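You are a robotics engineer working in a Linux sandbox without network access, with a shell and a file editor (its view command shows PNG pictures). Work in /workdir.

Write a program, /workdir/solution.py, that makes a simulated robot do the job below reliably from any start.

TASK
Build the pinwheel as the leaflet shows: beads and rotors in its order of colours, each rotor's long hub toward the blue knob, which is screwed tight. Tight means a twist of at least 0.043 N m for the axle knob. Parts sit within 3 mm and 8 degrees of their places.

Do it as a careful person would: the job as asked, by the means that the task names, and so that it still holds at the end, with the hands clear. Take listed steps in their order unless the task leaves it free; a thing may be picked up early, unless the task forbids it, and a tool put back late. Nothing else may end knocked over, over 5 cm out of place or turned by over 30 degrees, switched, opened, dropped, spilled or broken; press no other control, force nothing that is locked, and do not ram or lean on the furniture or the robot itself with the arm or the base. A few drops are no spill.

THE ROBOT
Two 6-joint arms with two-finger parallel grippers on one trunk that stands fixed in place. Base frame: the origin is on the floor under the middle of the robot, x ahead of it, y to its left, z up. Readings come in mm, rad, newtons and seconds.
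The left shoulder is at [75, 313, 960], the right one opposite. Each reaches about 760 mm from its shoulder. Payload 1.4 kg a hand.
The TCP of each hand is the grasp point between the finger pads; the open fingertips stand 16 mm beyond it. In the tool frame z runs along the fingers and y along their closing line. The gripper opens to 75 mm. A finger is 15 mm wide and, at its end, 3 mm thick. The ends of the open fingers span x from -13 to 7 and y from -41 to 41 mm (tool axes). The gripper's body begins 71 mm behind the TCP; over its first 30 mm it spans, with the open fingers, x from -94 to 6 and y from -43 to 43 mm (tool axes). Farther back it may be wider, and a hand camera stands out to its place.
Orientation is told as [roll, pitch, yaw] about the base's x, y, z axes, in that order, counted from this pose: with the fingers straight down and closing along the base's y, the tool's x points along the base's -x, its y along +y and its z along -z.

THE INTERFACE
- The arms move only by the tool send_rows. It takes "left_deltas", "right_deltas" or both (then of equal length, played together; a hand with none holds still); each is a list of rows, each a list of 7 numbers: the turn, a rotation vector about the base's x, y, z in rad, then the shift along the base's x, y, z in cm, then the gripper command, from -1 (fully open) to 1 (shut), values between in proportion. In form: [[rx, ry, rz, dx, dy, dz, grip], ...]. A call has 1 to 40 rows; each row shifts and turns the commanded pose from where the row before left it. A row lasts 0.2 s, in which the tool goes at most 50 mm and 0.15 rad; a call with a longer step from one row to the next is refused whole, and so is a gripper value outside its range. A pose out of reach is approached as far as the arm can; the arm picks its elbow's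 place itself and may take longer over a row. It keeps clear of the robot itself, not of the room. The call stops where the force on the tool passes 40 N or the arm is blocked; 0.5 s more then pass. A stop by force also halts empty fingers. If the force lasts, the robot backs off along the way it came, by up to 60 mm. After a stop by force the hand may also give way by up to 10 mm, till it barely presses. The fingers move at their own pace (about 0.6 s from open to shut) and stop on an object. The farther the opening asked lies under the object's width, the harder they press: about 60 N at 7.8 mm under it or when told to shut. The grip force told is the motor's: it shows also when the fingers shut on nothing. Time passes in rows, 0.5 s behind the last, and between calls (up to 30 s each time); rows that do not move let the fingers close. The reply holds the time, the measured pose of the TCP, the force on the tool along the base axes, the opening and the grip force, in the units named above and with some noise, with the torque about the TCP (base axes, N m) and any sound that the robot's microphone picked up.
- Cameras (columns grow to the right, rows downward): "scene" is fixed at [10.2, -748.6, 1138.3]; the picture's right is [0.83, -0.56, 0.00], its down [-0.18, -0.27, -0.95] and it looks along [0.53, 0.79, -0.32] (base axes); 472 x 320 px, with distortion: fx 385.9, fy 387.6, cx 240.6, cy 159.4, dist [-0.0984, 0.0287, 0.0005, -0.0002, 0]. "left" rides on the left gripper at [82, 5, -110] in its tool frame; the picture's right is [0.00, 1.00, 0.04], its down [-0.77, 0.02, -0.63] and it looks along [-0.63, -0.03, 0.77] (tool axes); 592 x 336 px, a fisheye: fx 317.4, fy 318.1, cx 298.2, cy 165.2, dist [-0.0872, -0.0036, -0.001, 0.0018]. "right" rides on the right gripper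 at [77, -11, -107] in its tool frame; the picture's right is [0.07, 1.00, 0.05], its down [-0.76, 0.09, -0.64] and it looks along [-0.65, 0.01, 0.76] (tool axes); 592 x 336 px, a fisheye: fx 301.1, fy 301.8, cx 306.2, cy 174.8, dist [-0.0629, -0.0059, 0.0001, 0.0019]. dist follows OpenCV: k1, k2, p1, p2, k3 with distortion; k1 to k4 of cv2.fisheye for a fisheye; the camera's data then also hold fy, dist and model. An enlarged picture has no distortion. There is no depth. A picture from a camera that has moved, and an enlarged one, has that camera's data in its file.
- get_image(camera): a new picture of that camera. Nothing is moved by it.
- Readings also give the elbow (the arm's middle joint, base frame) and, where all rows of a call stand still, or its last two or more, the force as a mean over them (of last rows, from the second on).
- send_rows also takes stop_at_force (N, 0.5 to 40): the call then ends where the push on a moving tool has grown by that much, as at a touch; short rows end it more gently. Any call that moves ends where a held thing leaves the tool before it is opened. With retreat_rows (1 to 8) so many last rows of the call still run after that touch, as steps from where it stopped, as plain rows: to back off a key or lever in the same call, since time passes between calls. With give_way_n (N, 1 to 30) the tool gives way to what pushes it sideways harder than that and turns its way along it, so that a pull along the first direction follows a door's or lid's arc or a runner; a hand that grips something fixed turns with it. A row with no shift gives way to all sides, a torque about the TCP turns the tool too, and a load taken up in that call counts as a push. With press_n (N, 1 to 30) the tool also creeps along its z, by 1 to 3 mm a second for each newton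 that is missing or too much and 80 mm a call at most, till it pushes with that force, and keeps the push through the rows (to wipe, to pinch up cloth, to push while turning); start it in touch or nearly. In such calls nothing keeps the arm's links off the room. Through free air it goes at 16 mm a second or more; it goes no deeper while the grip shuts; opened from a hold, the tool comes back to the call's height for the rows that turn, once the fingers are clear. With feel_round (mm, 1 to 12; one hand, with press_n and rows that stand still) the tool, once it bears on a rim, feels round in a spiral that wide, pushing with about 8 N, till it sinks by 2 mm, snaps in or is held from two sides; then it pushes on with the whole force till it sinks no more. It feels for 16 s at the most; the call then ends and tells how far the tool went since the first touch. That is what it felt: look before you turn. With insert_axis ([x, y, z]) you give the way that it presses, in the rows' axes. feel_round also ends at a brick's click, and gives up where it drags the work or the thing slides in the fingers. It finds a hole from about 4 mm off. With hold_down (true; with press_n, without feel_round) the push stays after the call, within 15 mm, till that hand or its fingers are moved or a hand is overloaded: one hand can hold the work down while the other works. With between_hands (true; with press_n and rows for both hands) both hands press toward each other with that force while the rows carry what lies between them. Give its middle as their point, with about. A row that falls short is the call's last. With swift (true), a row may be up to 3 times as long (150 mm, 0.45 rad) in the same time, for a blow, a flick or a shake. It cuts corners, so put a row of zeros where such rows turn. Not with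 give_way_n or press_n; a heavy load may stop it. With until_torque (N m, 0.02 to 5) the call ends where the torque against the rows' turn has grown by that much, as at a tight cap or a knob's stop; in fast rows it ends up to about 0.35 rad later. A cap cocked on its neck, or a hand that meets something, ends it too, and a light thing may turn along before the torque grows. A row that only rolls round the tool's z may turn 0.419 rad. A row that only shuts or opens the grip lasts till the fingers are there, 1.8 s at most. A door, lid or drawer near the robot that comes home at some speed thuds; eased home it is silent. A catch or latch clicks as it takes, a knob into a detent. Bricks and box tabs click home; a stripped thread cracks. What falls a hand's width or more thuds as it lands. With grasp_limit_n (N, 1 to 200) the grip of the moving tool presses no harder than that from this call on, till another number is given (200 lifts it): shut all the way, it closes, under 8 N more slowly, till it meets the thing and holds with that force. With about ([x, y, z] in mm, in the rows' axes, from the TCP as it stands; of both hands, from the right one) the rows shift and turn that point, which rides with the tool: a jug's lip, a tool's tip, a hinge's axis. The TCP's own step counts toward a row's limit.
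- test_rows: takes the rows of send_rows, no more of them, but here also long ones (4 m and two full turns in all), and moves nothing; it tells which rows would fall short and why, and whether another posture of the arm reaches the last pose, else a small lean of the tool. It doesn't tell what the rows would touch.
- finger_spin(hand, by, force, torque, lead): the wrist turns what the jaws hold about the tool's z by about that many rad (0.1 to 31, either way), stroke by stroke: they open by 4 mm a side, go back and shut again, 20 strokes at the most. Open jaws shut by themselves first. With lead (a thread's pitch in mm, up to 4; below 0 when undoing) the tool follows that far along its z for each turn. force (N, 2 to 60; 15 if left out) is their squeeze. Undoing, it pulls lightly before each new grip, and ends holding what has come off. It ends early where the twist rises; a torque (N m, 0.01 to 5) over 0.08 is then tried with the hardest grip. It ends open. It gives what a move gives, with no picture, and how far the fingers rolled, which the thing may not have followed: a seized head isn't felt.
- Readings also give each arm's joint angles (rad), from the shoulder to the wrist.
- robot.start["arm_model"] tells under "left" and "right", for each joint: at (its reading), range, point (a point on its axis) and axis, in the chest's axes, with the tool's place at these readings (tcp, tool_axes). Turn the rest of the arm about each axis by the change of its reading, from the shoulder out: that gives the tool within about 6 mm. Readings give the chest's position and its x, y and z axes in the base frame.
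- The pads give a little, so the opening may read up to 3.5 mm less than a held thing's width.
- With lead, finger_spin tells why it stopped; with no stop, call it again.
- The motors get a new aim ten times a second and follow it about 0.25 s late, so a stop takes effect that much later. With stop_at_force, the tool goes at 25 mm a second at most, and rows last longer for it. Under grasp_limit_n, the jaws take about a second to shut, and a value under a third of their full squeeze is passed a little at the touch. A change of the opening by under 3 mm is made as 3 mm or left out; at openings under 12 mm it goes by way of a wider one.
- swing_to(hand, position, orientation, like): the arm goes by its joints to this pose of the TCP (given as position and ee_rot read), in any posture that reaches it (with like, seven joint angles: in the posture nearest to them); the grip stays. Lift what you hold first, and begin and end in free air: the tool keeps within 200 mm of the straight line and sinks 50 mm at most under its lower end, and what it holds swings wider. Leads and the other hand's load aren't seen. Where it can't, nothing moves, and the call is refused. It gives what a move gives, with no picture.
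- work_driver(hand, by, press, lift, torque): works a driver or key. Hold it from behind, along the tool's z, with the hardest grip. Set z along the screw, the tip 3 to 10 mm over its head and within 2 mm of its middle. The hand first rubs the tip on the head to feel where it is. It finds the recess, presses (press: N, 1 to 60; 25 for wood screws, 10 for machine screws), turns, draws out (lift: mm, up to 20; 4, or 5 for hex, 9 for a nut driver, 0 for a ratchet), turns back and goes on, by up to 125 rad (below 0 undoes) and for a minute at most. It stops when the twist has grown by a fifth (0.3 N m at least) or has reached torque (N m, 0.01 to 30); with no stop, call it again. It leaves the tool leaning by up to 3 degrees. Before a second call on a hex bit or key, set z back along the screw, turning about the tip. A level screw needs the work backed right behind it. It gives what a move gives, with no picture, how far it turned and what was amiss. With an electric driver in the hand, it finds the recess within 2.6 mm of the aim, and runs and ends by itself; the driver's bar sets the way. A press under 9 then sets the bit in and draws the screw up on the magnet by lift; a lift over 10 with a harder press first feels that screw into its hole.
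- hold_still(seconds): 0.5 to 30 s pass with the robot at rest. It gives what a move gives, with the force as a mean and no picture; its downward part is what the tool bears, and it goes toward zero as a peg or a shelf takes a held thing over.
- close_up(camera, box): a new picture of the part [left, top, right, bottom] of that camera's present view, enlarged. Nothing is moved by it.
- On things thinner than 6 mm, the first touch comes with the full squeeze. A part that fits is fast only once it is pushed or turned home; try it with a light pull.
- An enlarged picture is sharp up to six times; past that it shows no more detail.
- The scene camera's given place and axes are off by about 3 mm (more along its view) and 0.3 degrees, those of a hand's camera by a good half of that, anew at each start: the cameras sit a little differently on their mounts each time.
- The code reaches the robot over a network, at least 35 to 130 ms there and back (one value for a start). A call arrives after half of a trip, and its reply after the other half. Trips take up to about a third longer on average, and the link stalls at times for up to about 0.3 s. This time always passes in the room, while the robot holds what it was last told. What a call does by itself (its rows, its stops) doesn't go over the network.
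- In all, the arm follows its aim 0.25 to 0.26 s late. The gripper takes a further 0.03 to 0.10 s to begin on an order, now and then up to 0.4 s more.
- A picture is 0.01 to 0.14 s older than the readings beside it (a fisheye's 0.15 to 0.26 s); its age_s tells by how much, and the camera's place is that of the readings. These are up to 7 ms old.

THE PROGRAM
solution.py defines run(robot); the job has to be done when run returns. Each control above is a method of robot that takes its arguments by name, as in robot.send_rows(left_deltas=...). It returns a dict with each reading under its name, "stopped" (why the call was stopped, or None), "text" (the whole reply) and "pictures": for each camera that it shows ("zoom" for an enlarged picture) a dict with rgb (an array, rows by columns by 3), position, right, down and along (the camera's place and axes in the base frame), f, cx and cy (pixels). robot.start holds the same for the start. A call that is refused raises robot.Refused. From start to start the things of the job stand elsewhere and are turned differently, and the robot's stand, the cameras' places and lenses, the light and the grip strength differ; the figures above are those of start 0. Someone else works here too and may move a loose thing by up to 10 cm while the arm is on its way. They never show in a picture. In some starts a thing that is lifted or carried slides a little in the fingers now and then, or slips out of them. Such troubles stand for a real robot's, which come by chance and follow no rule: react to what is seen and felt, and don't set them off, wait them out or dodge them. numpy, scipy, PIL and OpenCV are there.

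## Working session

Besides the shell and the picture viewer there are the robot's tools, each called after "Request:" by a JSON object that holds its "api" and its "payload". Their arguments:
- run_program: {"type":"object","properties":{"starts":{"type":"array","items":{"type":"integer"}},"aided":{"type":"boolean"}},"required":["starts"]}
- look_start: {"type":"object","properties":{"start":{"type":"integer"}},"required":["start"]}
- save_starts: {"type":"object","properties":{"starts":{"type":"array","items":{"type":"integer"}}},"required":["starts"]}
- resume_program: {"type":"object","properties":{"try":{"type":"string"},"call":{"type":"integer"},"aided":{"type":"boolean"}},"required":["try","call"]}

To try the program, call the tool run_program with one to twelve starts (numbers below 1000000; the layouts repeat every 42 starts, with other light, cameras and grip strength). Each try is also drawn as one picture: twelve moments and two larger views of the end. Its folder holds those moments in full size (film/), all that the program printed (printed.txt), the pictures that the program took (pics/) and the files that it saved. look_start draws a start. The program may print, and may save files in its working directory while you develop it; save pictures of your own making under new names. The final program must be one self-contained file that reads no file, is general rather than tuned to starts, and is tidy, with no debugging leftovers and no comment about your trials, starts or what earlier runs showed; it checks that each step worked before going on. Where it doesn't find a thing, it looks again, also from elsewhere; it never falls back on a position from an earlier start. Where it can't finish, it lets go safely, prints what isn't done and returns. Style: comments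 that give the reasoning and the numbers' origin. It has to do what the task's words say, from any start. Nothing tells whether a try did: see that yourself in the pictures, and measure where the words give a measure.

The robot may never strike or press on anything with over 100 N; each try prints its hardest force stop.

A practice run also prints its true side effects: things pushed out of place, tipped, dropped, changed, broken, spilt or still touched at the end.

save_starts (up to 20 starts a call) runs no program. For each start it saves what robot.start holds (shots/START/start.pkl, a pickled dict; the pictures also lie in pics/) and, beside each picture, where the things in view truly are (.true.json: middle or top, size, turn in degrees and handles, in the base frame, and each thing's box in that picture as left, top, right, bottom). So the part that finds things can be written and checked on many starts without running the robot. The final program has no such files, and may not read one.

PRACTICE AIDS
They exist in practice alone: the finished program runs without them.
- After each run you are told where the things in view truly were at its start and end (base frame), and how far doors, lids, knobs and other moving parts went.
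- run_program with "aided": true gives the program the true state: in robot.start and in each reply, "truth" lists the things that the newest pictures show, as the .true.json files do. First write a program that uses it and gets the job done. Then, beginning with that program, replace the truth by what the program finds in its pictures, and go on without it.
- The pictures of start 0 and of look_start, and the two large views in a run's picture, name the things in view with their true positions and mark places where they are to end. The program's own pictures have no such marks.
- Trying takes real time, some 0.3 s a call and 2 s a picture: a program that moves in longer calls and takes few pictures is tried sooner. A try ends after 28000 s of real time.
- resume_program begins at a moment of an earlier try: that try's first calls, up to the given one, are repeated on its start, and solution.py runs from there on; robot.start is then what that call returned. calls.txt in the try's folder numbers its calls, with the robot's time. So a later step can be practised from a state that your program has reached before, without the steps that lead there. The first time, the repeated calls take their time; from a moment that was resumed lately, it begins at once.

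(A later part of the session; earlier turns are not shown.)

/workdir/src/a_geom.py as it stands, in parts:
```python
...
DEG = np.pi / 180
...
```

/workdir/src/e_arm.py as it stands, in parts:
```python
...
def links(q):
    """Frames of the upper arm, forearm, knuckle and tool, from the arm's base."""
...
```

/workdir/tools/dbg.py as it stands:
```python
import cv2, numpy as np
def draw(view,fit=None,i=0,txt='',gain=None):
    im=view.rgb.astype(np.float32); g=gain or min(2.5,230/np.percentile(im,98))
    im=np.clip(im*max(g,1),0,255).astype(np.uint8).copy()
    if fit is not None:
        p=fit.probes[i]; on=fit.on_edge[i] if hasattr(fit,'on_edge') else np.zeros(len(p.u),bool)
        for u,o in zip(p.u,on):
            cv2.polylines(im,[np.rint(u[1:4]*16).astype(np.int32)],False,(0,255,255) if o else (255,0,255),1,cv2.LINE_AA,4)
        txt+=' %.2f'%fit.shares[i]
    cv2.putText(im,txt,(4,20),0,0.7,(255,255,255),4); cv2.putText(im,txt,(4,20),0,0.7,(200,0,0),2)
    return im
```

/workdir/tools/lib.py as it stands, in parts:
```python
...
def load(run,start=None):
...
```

```bash
cd /workdir && cat src/h_handle.py src/i_join.py
```

```text
# ---------------------------------------------------------------- picking and putting

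HOVER = 45      # height from which a thing is looked at last and taken; over all that lies round it
MARGIN = 5.5    # between each open finger and the thing


def strain(room, arm, thing, grips, places):
    """For each grip and each column of places, how hard it is for the arm to hold the thing at all
    of that column: near the end of a joint's range, stretched out or close to something.
    Infinite where it can't."""
    clearance = room.gauge(arm, [thing], thing.width + 2 * MARGIN)
    q = arm.joints(places[:, None] @ grips[:, None])
    leeway = arm.leeway(q).min(0)
    cost = np.where(leeway > 0.06, 0.08 / np.abs(leeway) + 3 * np.clip(1.1 - q[..., 2].min(0), 0, 1), np.inf)
    for at in q:
        fine = np.isfinite(cost)
        if fine.any():
            gap = clearance(at[fine])
            # The balls stand up to 4 mm proud of the real hand, so a slight overlap is a last resort.
            cost[fine] += np.where(gap > -4, 4 / np.maximum(gap, 1) + 3 * np.maximum(1 - gap, 0), np.inf)
    return cost


def along(poses, way, distances):
    """A row of the poses for each distance."""
    return poses[None].shifted(np.reshape(distances, (-1, 1, 1)) * way)


class Choice:
    """Per arm and grip, the easiest column of the places: its strain and its first pose."""

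    def __init__(self, room, thing, places):
        self.grips, dislike = thing.grips()
        cost = np.array([strain(room, arm, thing, self.grips, places) for arm in room.arms])
        self.cost, self.poses = cost.min(2) + dislike / 2, places[0, cost.argmin(2)]

    @classmethod
    def lying(cls, room, thing, pose):
        return cls(room, thing, along(thing.alike(pose), Z, [0, HOVER]))

    def to(self, other):
        return (self.cost + other.cost).min()


def free_spots(room, thing, count=24):
    """Poses, well apart, in which the thing could lie with room round it."""
    n = 1500
    places = np.c_[RANDOM.uniform(215, 520, n), RANDOM.uniform(-400, 400, n), np.zeros(n)]
    places[:, 2] = room.floor(places)
    poses = Pose(rot(Z, RANDOM.uniform(-np.pi, np.pi, n)), places) @ thing.resting()
    points = outline_points(thing, poses)
    points[..., 2] = room.table + 12    # a level at which rims and rests are met
    gap = Solids([s for t in room.things if t is not thing for s in t.solids()]).distance(points).min(1)
    # The table's edge isn't known, but there is table all over between the trays.
    table = Solids([hull(np.vstack([t.points() for t in room.all((Tray, Foot))]))])
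    gap[table.distance(points).max(1) > 0] = -100
    poses = poses[gap > min(25, np.percentile(gap, 98))]
    chosen = [0]
    while len(chosen) < count:
        chosen.append(norm(poses.p[:, None] - poses.p[chosen]).min(1).argmax())
    return [poses[i] for i in set(chosen)]


def look_at(room, arm, thing, spread, least=0.6):
    """A close-up of the thing from where the camera is; corrects its pose if it is seen there."""
    view = room.picture(arm, thing.focus(), [thing], 6 + 5 * max(spread[:3]))
    fit = thing.fit([view], spread)
    if fit.share > least:
        thing.pose = fit.pose
    return fit.share > least


def pick(room, thing, here, there):
    """Takes the thing in the way that suits both choices best. Gives the arm, and the pose there."""
    best = np.unravel_index((here.cost + there.cost).argmin(), here.cost.shape)
    arm, grip, thing.pose = room.arms[best[0]], here.grips[best[1]], here.poses[best]
    room.go(room.other(arm), REST)
    arm.opening = 60
    hover = (thing.pose @ grip).shifted(HOVER * Z)
    hidden = Solids(room.solids([thing])).hide((hover @ arm.mount).p, thing.focus()).mean() > 0.3
    if hidden:
        room.look_from(arm, thing.focus(), Z, 0.25, 170, [thing])
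    else:
        room.go(arm, arm.joints(hover))
    if not look_at(room, arm, thing, thing.lying_spread):
        raise Trouble(f"the {thing} isn't where it was")
    tool = thing.pose @ grip
    if hidden:
        room.go(arm, arm.joints(tool.shifted(HOVER * Z)))
    arm.grip(thing.width + 2 * MARGIN)
    arm.slide(tool.shifted(25 * Z))
    arm.settle(tool.shifted(25 * Z), 16 * Z, 1.5)
    arm.slide(tool, 0.2, False)
    for _ in range(2):
        if norm(arm.pose(16 * Z) - tool(16 * Z)) > 1.2:
            arm.nudge(16 * Z, tool(16 * Z), free=False)
    arm.grip(0, grasp_limit_n=thing.squeeze)
    # The jaws have centred it.
    arm.grasp = arm.pose.inv() @ thing.pose
    arm.grasp = arm.grasp.shifted(-Y * (arm.grasp @ grip).p[1])
    arm.held = thing
    arm.slide(tool.shifted(HOVER * Z), free=False)
    return arm, there.poses[best]


def let_go(arm, way):
    arm.grip(arm.held.width + 2 * MARGIN)
    arm.held = None
    arm.slide(arm.pose.shifted(way), 0.4, False)


def put(room, arm, pose):
    thing, tool = arm.held, pose @ arm.grasp.inv()
    room.go(arm, arm.joints(tool.shifted(HOVER * Z)))
    arm.slide(tool, 0.2, False)
    let_go(arm, HOVER * Z)
    thing.pose = pose


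def fetch(room, thing, places):
    """Gives the arm that holds the thing in a grip with which it can take it to the places. Where
    no grip suits both ends well, the thing is first moved to a spot from which one does."""
    here, there = Choice.lying(room, thing, thing.pose), Choice(room, thing, places)
    detour = 2.5    # as much strain as the extra handling is worth
    if here.to(there) > here.cost.min() + there.cost.min() + detour:
        spots = [Choice.lying(room, thing, pose) for pose in free_spots(room, thing)]
        spot = min(spots, key=lambda s: here.to(s) + s.to(there))
        if spot.to(there) + here.to(spot) - here.cost.min() < here.to(there):
            put(room, *pick(room, thing, here, spot))
            here = spot
    if not np.isfinite(here.to(there)):
        raise NoWay(f"no grip suits the {thing}")
    return pick(room, thing, here, there)[0]


# ---------------------------------------------------------------- joining two parts
# The arm alone gets a part to within 2 to 5 mm of its place. So the other hand's camera looks
# at the part and its host from two sides, and the part's grasp is corrected by what it sees.

class Joint:
    def __init__(self, room, arm, host, spin):
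        self.room, self.arm, self.eye = room, arm, room.other(arm)
        self.thing, self.host, self.spin = arm.held, host, spin
        self.squint = np.zeros(3)   # how far the watching camera is off, where it stands now

    goal = property(lambda self: self.host.mouth() @ self.spin)
    depth = property(lambda self: -self.goal.inv()(self.thing.pose.p)[2])

    def tool(self, depth):
        return self.goal.shifted(-np.multiply.outer(depth, self.goal.z)) @ self.arm.grasp.inv()

    def pictures(self):
        """Close-ups of the mouth and of the whole host."""
        frames = self.goal(drum(18, -35, 35)), self.host.focus()
        return [self.room.picture(self.eye, frame, [self.thing, self.host]) for frame in frames]

    def read(self, views, host_spread, wobble):
        """The fits of host and thing, or None if either is in doubt."""
        host = self.host.fit([view.amended(self.thing) for view in views], host_spread, wobble)
        close = [view.amended(self.host, -shift) for view, shift in zip(views, host.shifts)][::2]
        thing = self.thing.fit(close, self.thing.held_spread, wobble / 3)
        if host.share > 0.6 and min(thing.shares) > 0.55:
            return host, thing

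    def measure(self):
        n, room, eye = 6000, self.room, self.eye
        ways = turned(self.goal.R, direction(RANDOM.uniform(-np.pi, np.pi, n), np.arcsin(RANDOM.uniform(*self.host.sights, n))))
        far = 150 + 320 * RANDOM.uniform(size=n) ** 2
        q, i = room.viewpoints(eye, self.goal(corners((-6, -6, 0.5), (6, 6, 10))), ways, far, [self.thing, self.host])
        clear = room.gauge(eye)(q) > 25
        q, ways, far = q[clear], ways[i][clear], far[i][clear]
        # Best are near views that take in all of the host, with the table as a plain background.
        cameras = eye.tool(q) @ eye.mount
        seen = eye.lens.inside(eye.lens.project(self.host.focus(), cameras)).mean(1)
        cost = far / 200 - 2 * seen - np.minimum(ways[:, 2], 0.3)
        visits = []
        for _ in range(5):
            partners = [way for way, _ in visits] or ways
            order = np.argsort(cost + 1 / (norm(np.cross(ways[:, None], partners)).max(1) + 0.01) + 0.3 * norm(q - eye.q))
            way = ways[order[room.go_to_first(eye, q[order])]]
            cost += 2 * (angle_between(ways, way) < 0.25)
            views = self.pictures()
            for other_way, other_views in visits:
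                fits = norm(np.cross(way, other_way)) > 0.4 and self.read(views + other_views, self.host.standing_spread, 0.6)
                if fits:
                    self.host.pose, self.thing.pose, self.squint = fits[0].pose, fits[1].pose, fits[0].shifts[0]
                    self.arm.grasp = self.arm.pose.inv() @ self.thing.pose
                    return
            visits.append((way, views))
        raise Trouble(f"the {self.thing} isn't seen at the {self.host}")

    def glance(self):
        """Where the thing is against the mouth, as seen from where the camera stands."""
        views = [view.amended(None, -self.squint) for view in self.pictures()]
        fits = self.read(views, np.multiply(self.host.standing_spread, [2, 1, 0.3, 1, 1, 1]), 0)
        if fits:
            return (self.host.mouth(fits[0].pose) @ self.spin).inv()(fits[1].pose.p)

    def is_on(self, depth):
        at = self.glance()
        return at is not None and -at[2] > depth and norm(at[:2]) < 3

    def approach(self):
        self.room.go(self.arm, self.arm.joints(self.tool(-25)))
        self.arm.slide(self.tool(-9))
        self.arm.settle(self.tool(-9), self.arm.grasp.p, 1.5)

    def enter(self, bite):
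        """The joints stick and slip by about as much as the fit has play, so it may take a few tries."""
        arm = self.arm
        for attempt in range(8):
            if attempt % 2 == 0:
                self.measure()
            arm.settle(self.tool(-2.5), arm.grasp.p, 0.6)
            arm.nudge(arm.grasp.p, self.goal(-bite * Z), free=False)
            if self.is_on(0.3 * bite):
                return
            arm.nudge(arm.grasp.p, self.goal(9 * Z), free=False)
        raise Trouble(f"the {self.thing} doesn't go onto the {self.host}")

    def reach(self, depth):
        """How much of that depth the arm can follow, with room to open the fingers."""
        depths = np.linspace(self.depth, depth, 40)
        q = self.arm.joints(self.tool(depths))
        clearance = self.room.gauge(self.arm, [self.thing], self.thing.width + 2 * MARGIN)
        return depths[np.cumprod((clearance(q) > 0) & (self.arm.leeway(q) > 0.03))[1:].sum()]
```

```bash
cd /workdir && for f in dev/hooks.py dev/aid.py dev/e2.py dev/e5.py dev/e6.py tools/build.py tools/lib.py tools/mont.py; do echo "#### $f"; cat $f; done; echo
```

```text
#### dev/hooks.py
# ================= dev hooks (not in the final program)
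import pickle, time, traceback
np.set_printoptions(precision=1, suppress=True, linewidth=220)
T0 = time.time(); COUNT = [0]; NOW = [0.0]; VERB = [False]; SAVED = []; TRUTH = {}; DRAW = [True]
def say(*a): print('[%3d %4.0f]' % (COUNT[0], NOW[0]), *a, flush=True)
class Spy:
    def __init__(s, r): s.r = r; s.start = r.start; s.Refused = r.Refused; s.note(r.start)
    def note(s, r):
        NOW[0] = r.get('time_s', NOW[0]); s.last = r
        if 'truth' in r: TRUTH['now'] = r['truth']; TRUTH.setdefault('start', r['truth'])
    def __getattr__(s, n):
        def f(**k):
            r = getattr(s.r, n)(**k); COUNT[0] += 1; s.note(r)
            if r.get('stopped'): say('STOPPED', r['stopped'])
            for l in r['text'].split('\n'):
                if 'sound' in l or 'heard' in l: say('SOUND', l)
            return r
        return f
def overlay(view, fit=None, i=0, txt=''):
    im = view.rgb.astype(np.float32); im = np.clip(im * np.clip(230 / np.percentile(im, 98), 1, 2.5), 0, 255).astype(np.uint8).copy()
    for fit in (fit if isinstance(fit, list) else [fit] if fit else []):
        p = fit.probes[i]; on = fit.on_edge[i] if hasattr(fit, 'on_edge') else np.zeros(len(p.u), bool)
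        for u, o in zip(p.u, on):
            cv2.polylines(im, [np.rint(u[1:4] * 16).astype(np.int32)], False, (0, 255, 255) if o else (255, 0, 255), 1, cv2.LINE_AA, 4)
        txt += ' %.2f' % fit.shares[i]
    cv2.putText(im, txt, (4, 22), 0, 0.75, (255, 255, 255), 5); cv2.putText(im, txt, (4, 22), 0, 0.75, (200, 0, 0), 2)
    return im
def show(name, im): cv2.imwrite(name + '.jpg', im[..., ::-1], [cv2.IMWRITE_JPEG_QUALITY, 90])
_picture = Arm.picture
def picture(self, *a, **k):
    v = _picture(self, *a, **k); v.n = COUNT[0]; v.truth = TRUTH.get('now'); v.width = self.width; SAVED.append(v); return v
Arm.picture = picture
_fit = Thing.fit
def fit_(self, views, *a, **k):
    f = _fit(self, views, *a, **k)
    if VERB[0]: say('    fit', self, [v.n for v in views], f.x[:3], f.x[3:6] / DEG, (np.array(f.shares) * 100).round().astype(int))
    if DRAW[0]:
        for i, v in enumerate(views):
            show('f%04d_%s' % (v.n, type(self).__name__), overlay(v, f, i, '%d %s' % (v.n, self)))
            v.__dict__.setdefault('fits', {})[str(self)] = (f.pose.R, f.pose.p, f.share)
    return f
Thing.fit = fit_
def dump(room, extra=None):
    out = []
    for v in SAVED:
        out.append(dict(n=v.n, side=v.arm.side, R=v.pose.R, p=v.pose.p, screens=v.screens, truth=v.truth, read=v.read, slack=v.slack,
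                        width=v.width, fits=getattr(v, 'fits', {}), tag=getattr(v, 'tag', '')))
    pickle.dump(dict(views=out, scale=Thing.scale, table=room.table, things=[(str(t), t.pose.R, t.pose.p) for t in room.things],
                     arms={a.side: (a.base.R, a.base.p, a.mount.R, a.mount.p, a.offset) for a in room.arms}, extra=extra, wrench=WRENCH), open('log.pkl', 'wb'))
def pp(pose): return '%s z%s' % (pose.p, (pose.z * 100).round())
def dd(a, b): d = a.step_to(b); return '%s %s' % (d[:3], d[3:] / DEG)

import io, base64, zlib
class _P(pickle.Pickler):
    def persistent_id(s, o):
        if isinstance(o, type) and globals().get(o.__name__) is o and o.__module__ == Pose.__module__: return o.__name__
        if isinstance(o, Spy): return 'robot'
        if isinstance(o, np.ndarray) and o.size > 100000: return 'big'
def checkpoint(name, state):
    b = io.BytesIO(); _P(b).dump((state, Thing.scale, COUNT[0], TRUTH)); open('cp_%s.bin' % name, 'wb').write(zlib.compress(b.getvalue())); say('CHECKPOINT', name)
def restore(robot, blob):
    class U(pickle.Unpickler):
        def persistent_load(s, n): return robot if n == 'robot' else None if n == 'big' else globals()[n]
    state, Thing.scale, COUNT[0], t = U(io.BytesIO(zlib.decompress(blob))).load(); TRUTH.update(t); return state
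BLOB = None
WRENCH = []
_send = Arm.send
def send(self, aims, **o):
    r = _send(self, aims, **o); l = self.robot.last
    WRENCH.append((COUNT[0], self.side, bool(r), self.aim.copy(), self.read.copy(), np.r_[l[self.side + '_wrist_force'], l[self.side + '_moment']])); return r
Arm.send = send
def torques(read, w):
    P = links(read + 1e-4 * np.eye(7, 6, -1))[3]; J = P[0].step_to(P[1:]) / 1e-4 * [1e-3, 1e-3, 1e-3, 1, 1, 1]; return J @ w
#### dev/aid.py
def truth_things(room, foot, T=None):
    """things from the truth, moved into the calibrated frame (roughly)"""
    T = T or TRUTH['all']; f = [t for t in T if t['name'] == 'pinwheel foot'][0]
    F = Pose(rot(Z, f['yaw'] * DEG), [*f['centre'][:2], f['foot_top_z'][1]])
    M = foot.pose @ squared_with(F, foot.pose).inv(); out = []
    for t in T:
        P = M @ Pose(rot(Z, t['yaw'] * DEG), [*t['centre'][:2], t['foot_top_z'][0]]); n = t['name']; o = None
        if n == 'large bead': o = Bead(P)
        if n == 'axle spacer': o = Spacer(P)
        if n == 'axle knob': o = Knob(P)
        if n == 'pinwheel rotor':
            s = t['size'][0]; o = Rotor(P, 'green' if s < 90 else 'white' if s < 120 else 'orange'); o.span = s / 2
        if n == 'square stick':
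            P = M @ Pose(rot(Z, t['yaw'] * DEG) @ rot(X, t['tilt'] * DEG), t['centre']); o = Stick(P.shifted(-P.z * Stick.height * Thing.scale / 2))
        if n == 'axle block':
            P = P @ Pose(rot(Z, -np.pi / 2)); o = Block(P.shifted(-P.x * 51.3 * Thing.scale))
        if 'tray' in n: o = Tray(P, t['size'][0] / 2, t['size'][2])
        if 'leaflet' in n: o = Box(P); o.size = t['size']; o.name = n
        if o: out.append(o)
    return out
class Box(Thing):
    def bodies(self):
        a, b, h = self.size
        if 'tray' in self.name:
            return [corners((-a/2, -b/2, 0), (a/2, b/2, 5)) / self.scale] + [corners((a/2 - 7, -a/2, 0), (a/2, a/2, h)) @ rot(Z, k * np.pi / 2) / self.scale for k in range(4)]
        return [np.array([(x, y, z) for x in (-210, 210) for y, z in ((-97, 0), (97, 0), (30, 265), (45, 265))]) / self.scale]
def gather():
    seen = {}
    for T in [TRUTH['start']] + [v.truth for v in SAVED]:
        for t in T or []:
            for k in [k for k in seen if k[0] == t['name'] and norm(np.array(k[1]) - t['centre']) < 8]: del seen[k]
            seen[(t['name'], tuple(t['centre']))] = t
    TRUTH['all'] = list(seen.values())
_add = Calibration.add
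def add(self, view, pose):
    before = dd(self.foot.pose, squared_with(pose, self.foot.pose)); _add(self, view, pose)
    if VERB[0]: say('cal', view.arm.side, (view.read / DEG).round(), before)
Calibration.add = add
def cal_report(c):
    m = c.misfit(c.x); x = c.x * c.PRIOR
    say('cal n', len(m), 'rms', m.std(0).round(2), 'max %.1f' % np.abs(m).max(), 'scale %.4f' % Thing.scale, 'foot', c.foot.pose.p)
    if VERB[0]: say('L', x[:3], x[3:6] * 1e3, x[6:9], x[9:17] * 1e3); say('R', x[17:20], x[20:23] * 1e3, x[23:26], x[26:34] * 1e3)
#### dev/e2.py
def setup(robot):
    robot = Spy(robot)
    if BLOB:
        room = restore(robot, BLOB); return robot, room, of(room, Foot)[0]
    room = Room(robot); DRAW[0] = False
    c = calibrate(room); cal_report(c); DRAW[0] = True
    for arm, s in ((room.left, 1), (room.right, -1)): room.picture(arm)
    gather(); room.things += truth_things(room, c.foot)
    room.unknown = [hull(corners((150, -2000, 0), (2000, 2000, room.table + 30)))]
    checkpoint('cal', room)
    return robot, room, c.foot
def of(room, k): return [t for t in room.things if isinstance(t, k)]
def observe(room, arm, target, points, views, spread=(1.5, 1.5, 1.5, .02, .02, .02)):
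    other = room.other(arm); thing = arm.held
    v = room.picture(other, points, [thing, target]); base = v.screens
    v.screens = base + thing.solids()
    f = target.fit([v], [1.5, 1.5, 1.5, .004, .004, .004]); v.pose = target.pose @ f.pose.inv() @ v.pose
    v.screens = base + target.solids(); views.append(v)
    g = thing.fit(views, np.array(spread) * [1, 1, 1, 1, 1, thing.square])
    show('o%04d' % v.n, overlay(v, [f, g], -1, '%d' % v.n))
    say('  obs tgt', dd(target.pose, f.pose), round(f.share, 2), 'held', dd(thing.pose, g.pose), np.round(g.shares, 2) * 100)
    return g
def run(robot):
    room = None
    try:
        robot, room, foot = setup(robot); stick = of(room, Stick)[0]
        mouth = foot.pose; places = [mouth.shifted(25 * Z), mouth.shifted(-22 * Z)]
        ways = ways_to_take(room, stick, places); say([(round(w[0], 1), w[1].side, w[2].p, w[2].z) for w in ways[:3]])
        _, arm, grip, pose = ways[0]; other = room.other(arm)
        pick(room, arm, stick, grip, pose); g0 = arm.grasp; check_grasp(room, arm); say('picked', arm.width, dd(g0, arm.grasp))
        cost = strain(room, arm, stick, arm.grasp.inv()[None], spins(stick), places)[0]; say(cost); goal = mouth @ spins(stick)[cost.argmin()]
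        T = lambda h: goal.shifted(h * goal.z) @ arm.grasp.inv()
        room.go(arm, arm.joints(T(25))); arm.slide(T(7)); arm.settle(T(7), arm.grasp.p); say('over', (arm.q / DEG).round(), dd(goal, stick.pose))
        g0 = arm.grasp; check_grasp(room, arm); say('grasp', dd(g0, arm.grasp))
        pts = mouth(corners((-10, -10, 0.5), (10, 10, 35))); views = []; back = heading(other.stand.p - mouth.p)
        for az in (-45, 45):
            room.look_from(other, pts, direction(back + az * DEG, 30 * DEG), 0.2, 190, [stick, foot])
            g = observe(room, arm, foot, mouth(corners((-45, -45, 0), (45, 45, 50))), views)
        arm.grasp = arm.pose.inv() @ g.pose
        arm.settle(T(3), arm.grasp.p, 0.6); say('settled', dd(goal, stick.pose))
        def rep(tag):
            say(tag, dd(goal, stick.pose), 'F', arm.force, 'defl', (arm.aim - arm.read) * 1000)
            g = observe(room, arm, foot, mouth(corners((-45, -45, 0), (45, 45, 50))), [])
        rep('at')
        arm.nudge(arm.grasp.p, goal.p - 7 * Z, free=False); rep('down')
        if stick.pose.p[2] > goal.p[2] - 3:
            t = np.arange(1, 41); path = goal.p - 7 * Z + direction(t * 0.8) * (3 * np.minimum(t / 36, (40 - t) / 4))[:, None]
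            arm.follow(arm.joints(T(0).shifted(path - goal.p)), 0.04, False); rep('wiggled')
        if stick.pose.p[2] < goal.p[2] - 2:
            for F in (2, 4, 6, 9, 12, 15, 18):
                arm.lean(T(stick.pose.p[2] - goal.p[2]), arm.pose.inv()(goal.p), -F * Z); say('lean', F, dd(goal, stick.pose), 'F', arm.force)
            for F in (8, 0, -3, 0):
                arm.lean(T(stick.pose.p[2] - goal.p[2]), arm.pose.inv()(goal.p), -F * Z); say('lean', F, dd(goal, stick.pose), 'F', arm.force)
            let_go(arm)
    except Exception: traceback.print_exc()
    if room: dump(room)
#### dev/e5.py
def tr(*names): return [(t['name'][-5:], t['centre'], t['yaw'], t['tilt']) for t in TRUTH['now'] if any(n in t['name'] for n in names) and t['centre'][2] > 0]
def offer(room, arm, host, places, lo, hi, frame):
    thing, mouth = arm.held, host.mouth()
    cost = strain(room, arm, thing, arm.grasp.inv()[None], spins(thing), places)[0]; goal = Pose(places[0].R, mouth.p) @ spins(thing)[cost.argmin()]
    T = lambda h: goal.shifted(h * goal.z) @ arm.grasp.inv()
    room.go(arm, arm.joints(T(25))); arm.slide(T(8)); arm.settle(T(8), arm.grasp.p); say('over', (arm.q / DEG).round(), dd(goal, thing.pose))
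    for _ in range(3):
        watch(room, arm, host, mouth, lo, hi, frame)
        arm.settle(T(2.5), arm.grasp.p, 0.6); say('at', dd(goal, thing.pose))
        arm.nudge(arm.grasp.p, goal.p - 4.5 * goal.z, free=False); say('in', dd(goal, thing.pose))
        g = glance(room, arm, thing, host, frame)
        if (goal.inv() @ g.pose).p[2] < -1.2: return goal, T
        arm.nudge(arm.grasp.p, goal.p + 8 * goal.z, free=False)
    raise Trouble('no entry')
def press(arm, goal, T, depth, most=14):
    F, was, stalls = 2, 0, 0
    while F <= most:
        at = max((goal.inv() @ arm.held.pose).p[2] - 1, -depth)
        if arm.lean(T(at), arm.grasp.p, -F * goal.z): break
        now = (goal.inv() @ arm.held.pose).p[2]; say('press', F, dd(goal, arm.held.pose), arm.force)
        if now > was - 1.5:
            F += 1; stalls += now < 2 - depth
        if stalls > 1: break
        was = now
    arm.lean(T(max(now, -depth)), arm.grasp.p, 0 * Z); say('relaxed', dd(goal, arm.held.pose), arm.force)
def take(room, thing, places):
    ways = ways_to_take(room, thing, places)
    c, arm, grip, pose = ways[0]; say(thing, round(c, 1), arm.side, grip.p, grip.z)
    room.go(room.other(arm), REST)
    pick(room, arm, thing, grip, pose); say('width', arm.width, round(width_of(thing), 1))
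    return arm
def run(robot):
    room = None
    try:
        robot, room, foot = setup(robot); stick = of(room, Stick)[0]; block = of(room, Block)[0]
        mouth = foot.pose; places = [mouth.shifted(25 * Z), mouth.shifted(-22 * Z)]
        arm = take(room, stick, places)
        goal, T = offer(room, arm, foot, places, .25, .8, mouth(corners((-45, -45, 0), (45, 45, 50))))
        press(arm, goal, T, 24 * Thing.scale); let_go(arm); stick.pose = goal.shifted(-23.7 * Thing.scale * Z)
        room.picture(room.other(arm)); say(tr('foot', 'square'))
        mouth = stick.mouth(); frame = mouth(corners((-25, -25, -45), (25, 25, 45)))
        for k, bead in enumerate(of(room, Bead)):
            places = [mouth.shifted(25 * Z), mouth.shifted(-60 * Z)]
            arm = take(room, bead, places)
            goal, T = offer(room, arm, stick, places, -.1, .6, frame)
            room.go(room.other(arm), REST)
            end = foot.pose.shifted(k * Bead.height * Thing.scale * Z)
            hs = np.arange(-10, end.p[2] - goal.p[2] + 2, -3); q = arm.joints(T(0).shifted(np.outer(hs, Z)))
            ok = np.cumprod((room.gauge(arm, [bead], width_of(bead) + 11)(q) > 1) & (arm.leeway(q) > .03)).sum()
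            arm.slide(T(hs[ok - 1]), .25, False); say('lowered', hs[ok - 1], hs[-1], dd(goal, bead.pose))
            arm.grip(arm.width + 11); arm.held = None; bead.pose = end; arm.slide(T(20), .5, False)
            room.picture(arm); say(tr('foot', 'bead'))
        checkpoint('beads', room)
        best = max(range(4), key=lambda k: (mouth @ Pose(rot(Z, k * np.pi / 2))).x @ unit(room.right.stand.p - mouth.p))
        m = mouth @ Pose(rot(Z, best * np.pi / 2)); places = [m.shifted(25 * Z), m.shifted(-15 * Z)]
        arm = take(room, block, places)
        goal, T = offer(room, arm, stick, places, -.1, .6, frame)
        press(arm, goal, T, 22 * Thing.scale); let_go(arm); room.picture(room.other(arm)); say(tr('foot', 'square', 'block'))
        checkpoint('block', room)
    except Exception: traceback.print_exc()
    if room: dump(room)
#### dev/e6.py
def tr(*names): return [(t['name'][-5:], t['centre'], t['yaw'], t['tilt']) for t in TRUTH['now'] if any(n in t['name'] for n in names) and t['centre'][2] > 0]
_pick = pick
def pick(*a):
    r = _pick(*a); arm = r[0]; g = arm.grasp.inv(); say('picked', arm.held, arm.side, g.p, g.z, 'w', arm.width, round(arm.held.width, 1)); return r
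_gl = Joint.glance
def gl(s): r = _gl(s); say('  glance', r, 'believed', s.goal.inv()(s.thing.pose.p)); return r
Joint.glance = gl
def refresh(room, thing):
    room.go(room.left, REST); room.go(room.right, REST); room.picture(room.left); room.picture(room.right)
    T = SAVED[-1].truth + SAVED[-2].truth + [t for t in TRUTH['all'] if 'foot' in t['name']]
    c = [t for t in truth_things(room, room.all(Foot)[0], T) if type(t) is type(thing) and t.colour == thing.colour and t.pose.p[2] < room.table + 20]
    thing.pose = min(c, key=lambda t: norm(t.pose.p - thing.pose.p)).pose
def run(robot):
    room = None
    try:
        robot, room, foot = setup(robot); stick = of(room, Stick)[0]; block = of(room, Block)[0]; VERB[0] = True
        R = {r.colour: r for r in of(room, Rotor)}; S = of(room, Spacer); depth = 102.4
        for thing in (S[0], R['orange'], R['white'], R['green'], S[1], room.all(Knob)[0]):
            if thing.pose.p[2] < 900:
                mouth = block.mouth(); places = along(mouth @ thing.spins(), mouth.z, [25, -min(depth, 45)])
                try: arm = fetch(room, thing, places)
                except Trouble: refresh(room, thing); arm = fetch(room, thing, places)
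                joint = Joint(room, arm, block, thing.spins()[strain(room, arm, thing, arm.grasp.inv()[None], places).argmin()])
                joint.approach()
                if isinstance(thing, Knob):
                    joint.measure(); checkpoint('knob', joint); break
                joint.enter(10)
                d = joint.reach(depth * Thing.scale - 1); arm.slide(joint.tool(d), .2, False); say('pushed', d, joint.depth, joint.is_on(10))
                let_go(arm, (20 + d) * mouth.z); room.picture(arm); say(tr('foot', 'block'))
                checkpoint('a%d' % (depth - thing.height), room)
            depth -= thing.height
    except Exception: traceback.print_exc()
    if room: dump(room)
#### tools/build.py
"""build.py [dev files... | checkpoint.bin]: solution.py = src/*.py + dev files"""
import sys,glob,base64
s=''.join(open(f).read() for f in sorted(glob.glob('/workdir/src/*.py')))
for d in sys.argv[1:]:
    if d.endswith('.bin'): s+='\nBLOB = base64.b64decode(%r)\n'%base64.b64encode(open(d,'rb').read())
    elif '=' in d: s+='\n'+d+'\n'
    else: s+='\n\n'+open(f'/workdir/dev/{d}.py').read()
compile(s,'solution.py','exec'); open('/workdir/solution.py','w').write(s); print(s.count('\n'),'lines')
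#### tools/lib.py
import sys,glob,pickle,time,os,json
sys.path.insert(0,'/workdir/tools')
for _f in sorted(glob.glob('/workdir/src/*.py')): exec(compile(open(_f).read(),_f,'exec'))
from mont import mont
from dbg import draw
np.set_printoptions(precision=2,suppress=True,linewidth=200)
class Fake:
    def __init__(s,n): s.start=pickle.load(open(f'/workdir/shots/{n}/start.pkl','rb'))
from PIL import Image
def load(run,start=None):
    d=f'/workdir/runs/{run}'; L=pickle.load(open(d+'/log.pkl','rb')); V=[]
    R=Fake(0); R.start=L['start'] if 'start' in L else Fake(int(run.split('start')[1])).start
    room=Room(R); Thing.scale=L['scale']; room.table=L['table']
    for a in room.arms:
        x=L['arms'][a.side]; a.base=Pose(*x[:2]); a.mount=Pose(*x[2:4]); a.offset=x[4]
    F=sorted([f for f in glob.glob(d+'/pics/*.png') if '/000_' not in f],key=lambda f:int(os.path.basename(f).split('_')[0]))
    if len(F)!=len(L['views']): print('pictures',len(F),'views',len(L['views']))
    for e,f in zip(L['views'],F[-len(L['views']):]):
        f=[f]
        j=json.load(open(f[0][:-3]+'json')); j['rgb']=np.array(Image.open(f[0]).convert('RGB')); v=View(j)
        v.__dict__.update(e); v.pose=Pose(e['R'],e['p']); v.arm=getattr(room,e['side']); V.append(v)
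    return room,V,L
#### tools/mont.py
import sys
from PIL import Image, ImageDraw
def mont(files,out,cols=3,scale=1.0,label=True):
    ims=[Image.open(f).convert('RGB') if isinstance(f,str) else Image.fromarray(f) for f in files]
    ims=[i.resize((int(i.width*scale),int(i.height*scale)),Image.LANCZOS) for i in ims]
    w=max(i.width for i in ims);h=max(i.height for i in ims)
    rows=(len(ims)+cols-1)//cols
    M=Image.new('RGB',(w*min(cols,len(ims)),h*rows))
    for k,i in enumerate(ims):
        if label and isinstance(files[k],str):
            ImageDraw.Draw(i).text((2,2),files[k].split('/')[-1],fill=(255,0,255))
        M.paste(i,((k%cols)*w,(k//cols)*h))
    M.save(out)
if __name__=='__main__':
    mont(sys.argv[4:],sys.argv[1],int(sys.argv[2]),float(sys.argv[3]))
```

```bash
cd /workdir && cat runs/024_start1/printed.txt | head -70; python3 tools/mont.py v/m.png 4 0.6 runs/024_start1/f0334_Block.jpg runs/024_start1/f0334_Rotor.jpg runs/024_start1/f0335_Block.jpg runs/024_start1/f0337_Rotor.jpg runs/024_start1/f0338_Block.jpg runs/024_start1/f0344_Block.jpg runs/024_start1/f0344_Rotor.jpg runs/024_start1/f0345_Block.jpg runs/024_start1/f0354_Rotor.jpg runs/024_start1/f0355_Block.jpg runs/024_start1/f0369_Rotor.jpg runs/024_start1/f0370_Block.jpg
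```

```text
[322  632]     fit white rotor [322] [ 0.  -0.8  0. ] [-0.  0.  0.] [100]
[329  643] picked white rotor right [ 4.9 -0.  31.7] [-0.4  0.  -0.9] w 17.9 19.7
[338  665]     fit brown block [337, 338, 334, 335] [1.8 0.1 0.4] [0.2 2.8 0.1] [100  57  68  81]
[338  665]     fit white rotor [337, 334] [1.3 0.1 1. ] [ 0.6 -0.1  0. ] [ 97 100]
[345  673]     fit brown block [344, 345] [-7.5  0.2 -0.1] [ 0.  -1.3  0.4] [84 51]
[345  673]     fit white rotor [344] [-1.1 -0.5  0.5] [-0.3  0.3  0. ] [94]
[345  673]   glance None believed [-4.1  0.5 -8.4]
[355  684]     fit brown block [354, 355] [-9.3 -0.3 -0.2] [ 0.3 -0.5 -0.1] [83 57]
[355  684]     fit white rotor [354] [-0.9 -0.4  0.2] [-0.1  0.3  0. ] [78]
[355  684]   glance [-2.   0.7 -0.4] believed [ -0.4   1.8 -10. ]
[362  696]     fit brown block [361, 362, 358, 359] [-1.2  0.1  0.3] [-0.1 -0.1  0.1] [68 90 84 82]
[362  696]     fit white rotor [361, 358] [ 0.1 -1.1  0. ] [0.1 0.1 0. ] [100  97]
[370  704]     fit brown block [369, 370] [-7.4 -1.4 -0.2] [-0.  -2.2 -0.2] [82 85]
[370  704]     fit white rotor [369] [-1.5 -0.1 -0.3] [-0.1  0.2  0. ] [100]
[370  704]   glance [-10.3   0.2   0.2] believed [-4.5  2.1 -7.4]
[378  713]     fit brown block [377, 378] [-7.6 -1.2 -0.3] [ 0.  -2.2 -0.1] [71 56]
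[378  713]     fit white rotor [377] [-0.9  0.  -0.5] [0.1 0.3 0. ] [100]
[378  713]   glance [-9.8  1.   0.6] believed [-4.6  2.4 -7. ]
[385  725]     fit brown block [384, 385, 381, 382] [ 1.2  0.5 -0.3] [-0.1 -0.  -0.2] [79 66 71 81]
[385  725]     fit white rotor [384, 381] [ 0.4 -0.5  0.6] [-0.2 -0.1  0. ] [96 97]
[394  734]     fit brown block [393, 394] [-2.7  0.1 -0.1] [ 0.1 -3.   0.3] [83 61]
[394  734]     fit white rotor [393] [-1.9  1.5 -0.6] [-0.   0.4  0. ] [94]
[394  734]   glance [-12.2   3.2  -4.9] believed [-4.4  1.  -7.6]
[404  744]     fit brown block [403, 404] [-2.4  0.3 -0.3] [-0.1 -2.6  0.3] [83 48]
[404  744]     fit white rotor [403] [-1.6  0.5 -0.3] [-0.1  0.4  0. ] [92]
[404  744]   glance None believed [-5.  -0.  -7.6]
[411  757]     fit brown block [410, 411, 407, 408] [-0.6 -0.4  0.1] [0.1 0.2 0.1] [72 78 94 60]
[411  757]     fit white rotor [410, 407] [-0.6  1.1 -0.9] [ 0.2 -0.1  0. ] [97 97]
[418  764]     fit brown block [417, 418] [-3.8 -0.3 -0.2] [-0.  -2.7 -0.1] [70 76]
[418  764]     fit white rotor [417] [-0.8 -0.7 -0.6] [-0.1  0.2  0. ] [100]
[418  764]   glance [-11.5   1.   -3.6] believed [-5.5  2.1 -7.3]
[424  772]     fit brown block [423, 424] [-6.5 -1.4 -0.1] [ 0.3 -2.  -0.3] [72 78]
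[424  772]     fit white rotor [423] [-1.9 -0.2  0.2] [0.  0.2 0. ] [100]
[424  772]   glance [-9.1 -1.3 -0.1] believed [-3.3  0.9 -7.3]
Traceback (most recent call last):
  File "solution.py", line 1605, in run
    joint.enter(10)
    ~~~~~~~~~~~^^^^
  File "solution.py", line 1392, in enter
    raise Trouble(f"the {self.thing} doesn't go onto the {self.host}")
<run_path>.Trouble: the white rotor doesn't go onto the brown block
```

View /workdir/v/m.png

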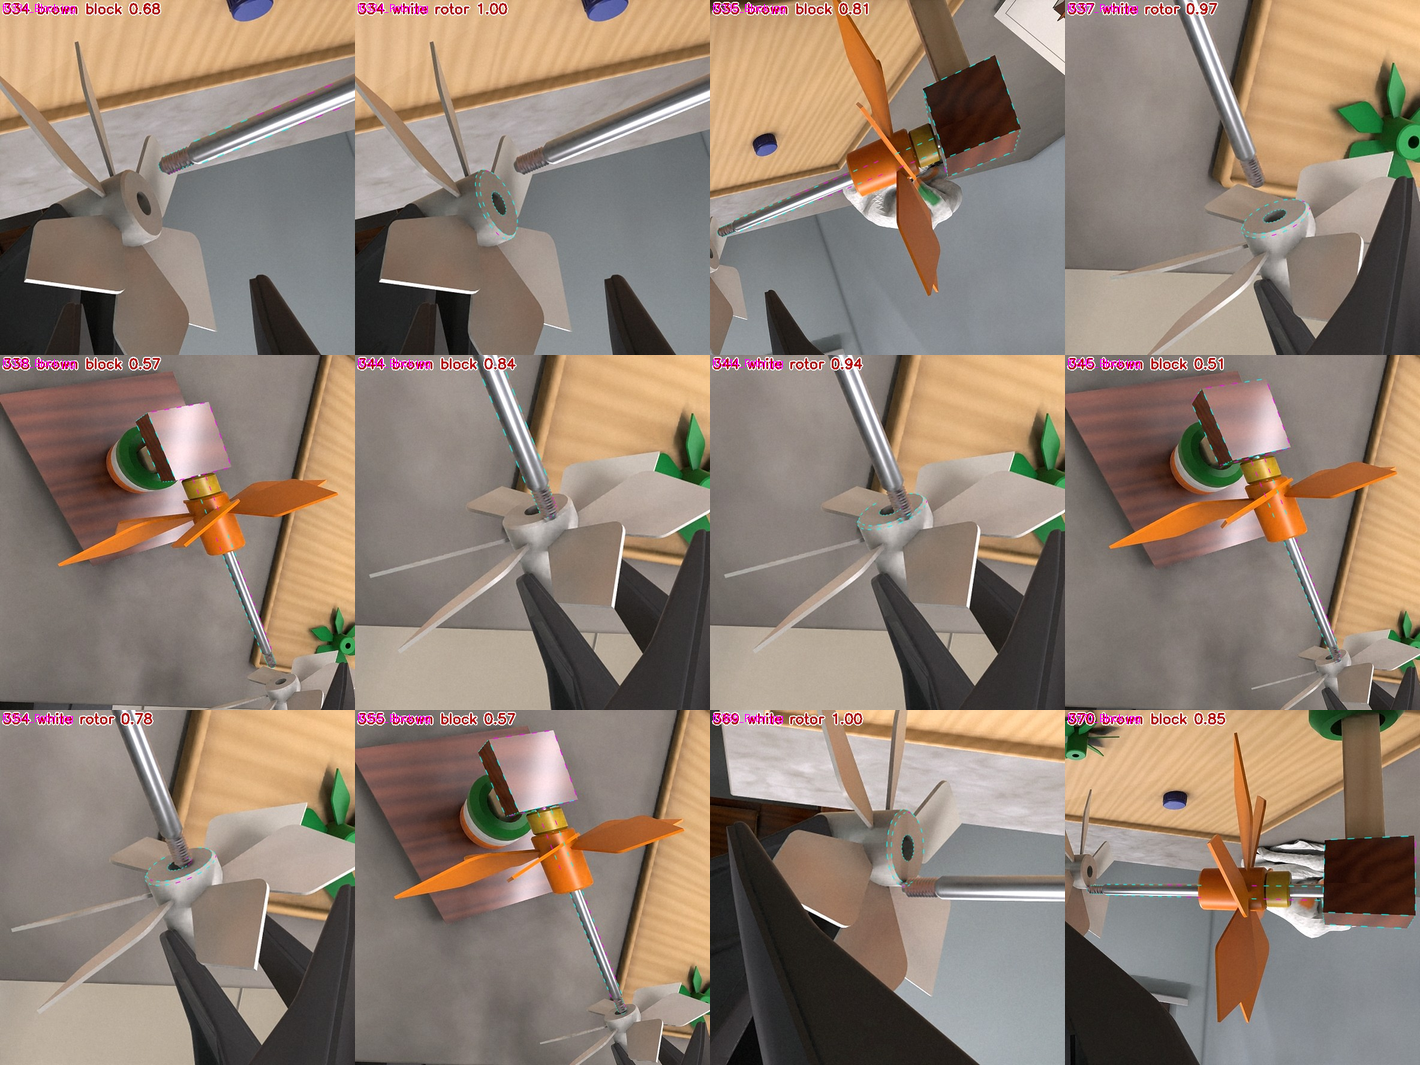

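```bash
cd /workdir && cat > /tmp/a.py <<'E'
exec(open('/workdir/tools/lib.py').read())
L=pickle.load(open('runs/024_start1/log.pkl','rb'))
np.set_printoptions(precision=1,suppress=True,linewidth=220)
pr=None
for n,side,st,aim,read,w in L['wrench']:
    if side=='right' and 329<n<380:
        P=links(read)[3]; A=links(aim)[3]; pt=np.array([0,0,30.])
        if pr is not None: print(n,'daim',(aim-pa)*1e3,'dread',(read-pr)*1e3,'lag',(aim-read)*1e3,'dA',A(pt)-pA,'dP',P(pt)-pP)
        pa,pr,pA,pP=aim,read,A(pt),P(pt)
print(read/DEG, P.z)
E
python3 /tmp/a.py
```

```text
331 daim [ 44.3 106.2 -30.1 -77.7 -37.5  47.7] dread [ 42.2 107.7 -25.1 -82.8 -33.8  29.3] lag [  6.5   1.7  -7.  -14.6 -11.7  11.8] dA [11.  13.  -1.9] dP [11.  12.  -3.4]
332 daim [  0.  -13.9   1.5  13.7   9.6  -8.6] dread [  1.9 -11.4   1.6  -2.6   2.4   0.8] lag [ 4.6 -0.7 -7.1  1.6 -4.5  2.4] dA [-2.9  0.4  0.8] dP [-0.2  1.   3.2]
339 daim [   8.3   44.4   69.  -165.5  -18.5   33.4] dread [   7.9   41.8   60.4 -143.1   -9.9   25.6] lag [  5.    2.    1.5 -20.7 -13.1  10.2] dA [ 6.1  3.  -9.3] dP [ 4.2  3.4 -9.2]
340 daim [ -3.8 -11.6  -3.9  18.7  10.2  -8.4] dread [-3.1 -8.9 -0.6 -2.6  3.6 -2.1] lag [ 4.3 -0.8 -1.9  0.5 -6.5  3.9] dA [-1.6 -0.3  1.5] dP [ 1.  -0.   3.5]
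341 daim [-3.5 11.8  2.9 -1.6  2.7 -1.5] dread [ 1.   4.7  4.6 -0.4 -3.4  1.3] lag [-0.2  6.3 -3.6 -0.7 -0.4  1.1] dA [-0.6 -1.  -4.4] dP [-1.1 -0.7 -3.4]
342 daim [ 2.7 -8.2 -3.8 -0.5 -2.5  0.9] dread [-3.9 -5.5  1.5 -3.2  1.4 -0.2] lag [ 6.4  3.7 -8.9  2.  -4.3  2.2] dA [1.1 0.9 4.1] dP [ 0.8 -0.7  1.7]
343 daim [ 19.4  92.3 -58.   -1.5   1.4  -0.1] dread [ 19.5  95.7 -59.1   8.5   2.9  -1.4] lag [ 6.3  0.2 -7.8 -8.  -5.8  3.5] dA [ 7.4 10.  -2.1] dP [ 5.8  9.5 -4.6]
346 daim [ -33.1 -140.8   90.3    6.6    1.8   -1.4] dread [ -29.3 -139.8   82.1   -9.6   -1.2    2.3] lag [ 2.5 -0.8  0.5  8.2 -2.8 -0.2] dA [-11.9 -15.8   1. ] dP [ -8.  -13.3   7.6]
347 daim [ 18.1  57.4 -31.2  -4.1 -14.1 -13.5] dread [ 14.   49.5 -16.1  -0.   -2.6  -9.7] lag [  6.6   7.1 -14.7   4.1 -14.3  -4. ] dA [ 4.8  4.6 -2.5] dP [ 0.1  3.8 -7.3]
348 daim [ 0.1 -7.5 -1.9 -4.2 10.6  7.6] dread [  2.    1.2 -10.1   2.5   5.8  -3.8] lag [ 4.7 -1.6 -6.5 -2.6 -9.4  7.3] dA [-0.2  2.4  4.3] dP [1.1 2.1 3.7]
349 daim [-8.3  0.4  2.5  2.   4.2 -2.6] dread [-9.1 -4.2  5.5 -1.5 -0.7  0.9] lag [ 5.5  3.  -9.6  0.8 -4.5  3.8] dA [ 0.1 -2.  -1.5] dP [ 0.7 -2.9 -0.9]
350 daim [ 5.1  7.6 -3.8 -1.1 -0.5  0.6] dread [ 5.7  0.3  0.   1.5 -1.5  1.8] lag [  4.9  10.4 -13.3  -1.7  -3.6   2.7] dA [-0.1  1.6 -0.4] dP [-1.1  1.3 -0.5]
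351 daim [ 0.2  0.1 -1.7  1.  -1.   1.2] dread [ 2.7  3.5  1.  -4.6 -0.6  0.3] lag [  2.5   6.9 -16.    3.9  -4.    3.6] dA [0.3 0.  0.5] dP [-0.1  0.7 -0.5]
352 daim [-1.3 -9.3  0.9 -3.3 -0.4  0.2] dread [ -1.4   1.2 -11.8   2.1  -0.1  -0.5] lag [ 2.5 -3.5 -3.3 -1.4 -4.4  4.3] dA [ 0.9 -0.2  3. ] dP [2.8 0.6 4.4]
353 daim [ 18.8  91.3 -56.7   2.3   0.4  -0.4] dread [ 23.2  78.3 -46.7  -3.4  -4.2   1.4] lag [ -1.8   9.5 -13.2   4.3   0.2   2.6] dA [ 6.8  9.4 -3.3] dP [ 5.3  9.4 -2.5]
356 daim [ -30.4 -143.6   96.7   -5.1   -5.1    1.4] dread [ -29.5 -140.7   82.    -2.8   -0.6    0.5] lag [-2.8  6.6  1.5  2.  -4.3  3.5] dA [-11.5 -16.    1.3] dP [ -8.9 -13.8   6.3]
363 daim [ 20.1  65.1 -41.   15.2 -12.2  20.8] dread [ 16.1  67.4 -27.7   6.3  -8.2  16.5] lag [  1.2   4.3 -11.8  10.9  -8.3   7.7] dA [ 2.5  6.2 -4.5] dP [ 0.8  4.8 -9. ]
364 daim [ -0.9 -13.3  -1.7 -11.9   5.6  -5.9] dread [ -1.5 -11.5  -7.9   2.1   3.5  -1.2] lag [ 1.8  2.5 -5.5 -3.1 -6.1  3. ] dA [2.2 1.5 7.4] dP [2.  0.9 6.6]
365 daim [-4.2 14.   4.1  1.9  2.7 -0.9] dread [-8.4  7.9  3.6 -2.5  2.5 -1.3] lag [ 6.1  8.6 -5.1  1.3 -6.   3.5] dA [-1.3 -1.5 -6.3] dP [ 0.4 -2.2 -3.3]
366 daim [ 3.9 -3.5 -0.2 -1.9  1.7 -0.9] dread [ 9.1 -2.2 -0.3  1.6 -4.7  2. ] lag [ 0.9  7.3 -4.9 -2.3  0.3  0.6] dA [-0.4  1.5  1.6] dP [-1.2  1.8  0.3]
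367 daim [ 0.4  2.6 -0.2  1.2 -3.2  1.4] dread [-1.1  4.3  0.1  0.2  1.5 -1.4] lag [ 2.5  5.7 -5.2 -1.3 -4.4  3.4] dA [ 0.1 -0.4 -1. ] dP [-0.2 -0.2 -1.3]
368 daim [ 17.3  82.9 -60.8   0.6   1.4  -1. ] dread [ 19.7  79.6 -50.4   7.3  -2.2   0.7] lag [  0.    8.9 -15.6  -7.9  -0.9   1.7] dA [8.5 9.8 1.3] dP [ 4.9  8.4 -3.5]
371 daim [ -30.9 -140.5   90.1    5.5   -3.2    0.7] dread [ -33.9 -134.1   73.4   -8.3   -1.     1.3] lag [ 3.   2.5  1.   5.9 -3.1  1.1] dA [-11.6 -16.    1.2] dP [ -5.4 -13.9   9.4]
372 daim [ 13.2  58.9 -30.  -25.2  18.7 -19. ] dread [ 15.1  56.3 -20.4  -6.3   7.5 -11.5] lag [  1.2   5.1  -8.6 -13.1   8.2  -6.4] dA [4.5 9.1 1.9] dP [ 0.4  6.2 -5.9]
373 daim [ -4.2 -13.2   4.7  12.4 -11.1   9.4] dread [-4.6 -3.1  0.5 -3.6 -4.6  1.8] lag [ 1.5 -5.  -4.4  3.   1.7  1.3] dA [-0.5 -3.5 -1.1] dP [ 1.9 -1.7  1.3]
374 daim [ 6.1 -2.3  3.3 -2.4 -3.2  1.3] dread [ 2.3 -9.6  2.5  0.4  4.  -1.3] lag [ 5.3  2.3 -3.5  0.1 -5.5  3.9] dA [-1.1  1.1 -0.3] dP [-1.1  1.1  1.8]
375 daim [-4.2 14.2 -2.1  0.4  2.9 -0.9] dread [-4.2  9.9 -1.5  3.7  1.  -1.2] lag [ 5.3  6.6 -4.  -3.1 -3.6  4.1] dA [ 0.3 -0.8 -3.3] dP [ 0.1 -1.2 -3. ]
376 daim [ 20.   82.  -61.5   3.    1.   -0.8] dread [ 24.7  77.5 -46.6   3.8  -2.2   1.1] lag [  0.6  11.1 -18.9  -3.9  -0.5   2.1] dA [ 7.9 10.4  1.4] dP [ 3.6  9.6 -3.8]
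379 daim [ -31.  -141.1   92.5    2.    -3.2    1.1] dread [ -36.3 -127.    74.4   -6.5    3.6   -1.2] lag [ 5.9 -3.1 -0.8  4.6 -7.3  4.5] dA [-11.6 -16.    1.1] dP [ -6.2 -14.2   6.6]
[ 20.3 -36.1 164.2 -13.2  22.7  -8.8] [ 0.7  0.6 -0.4]
```

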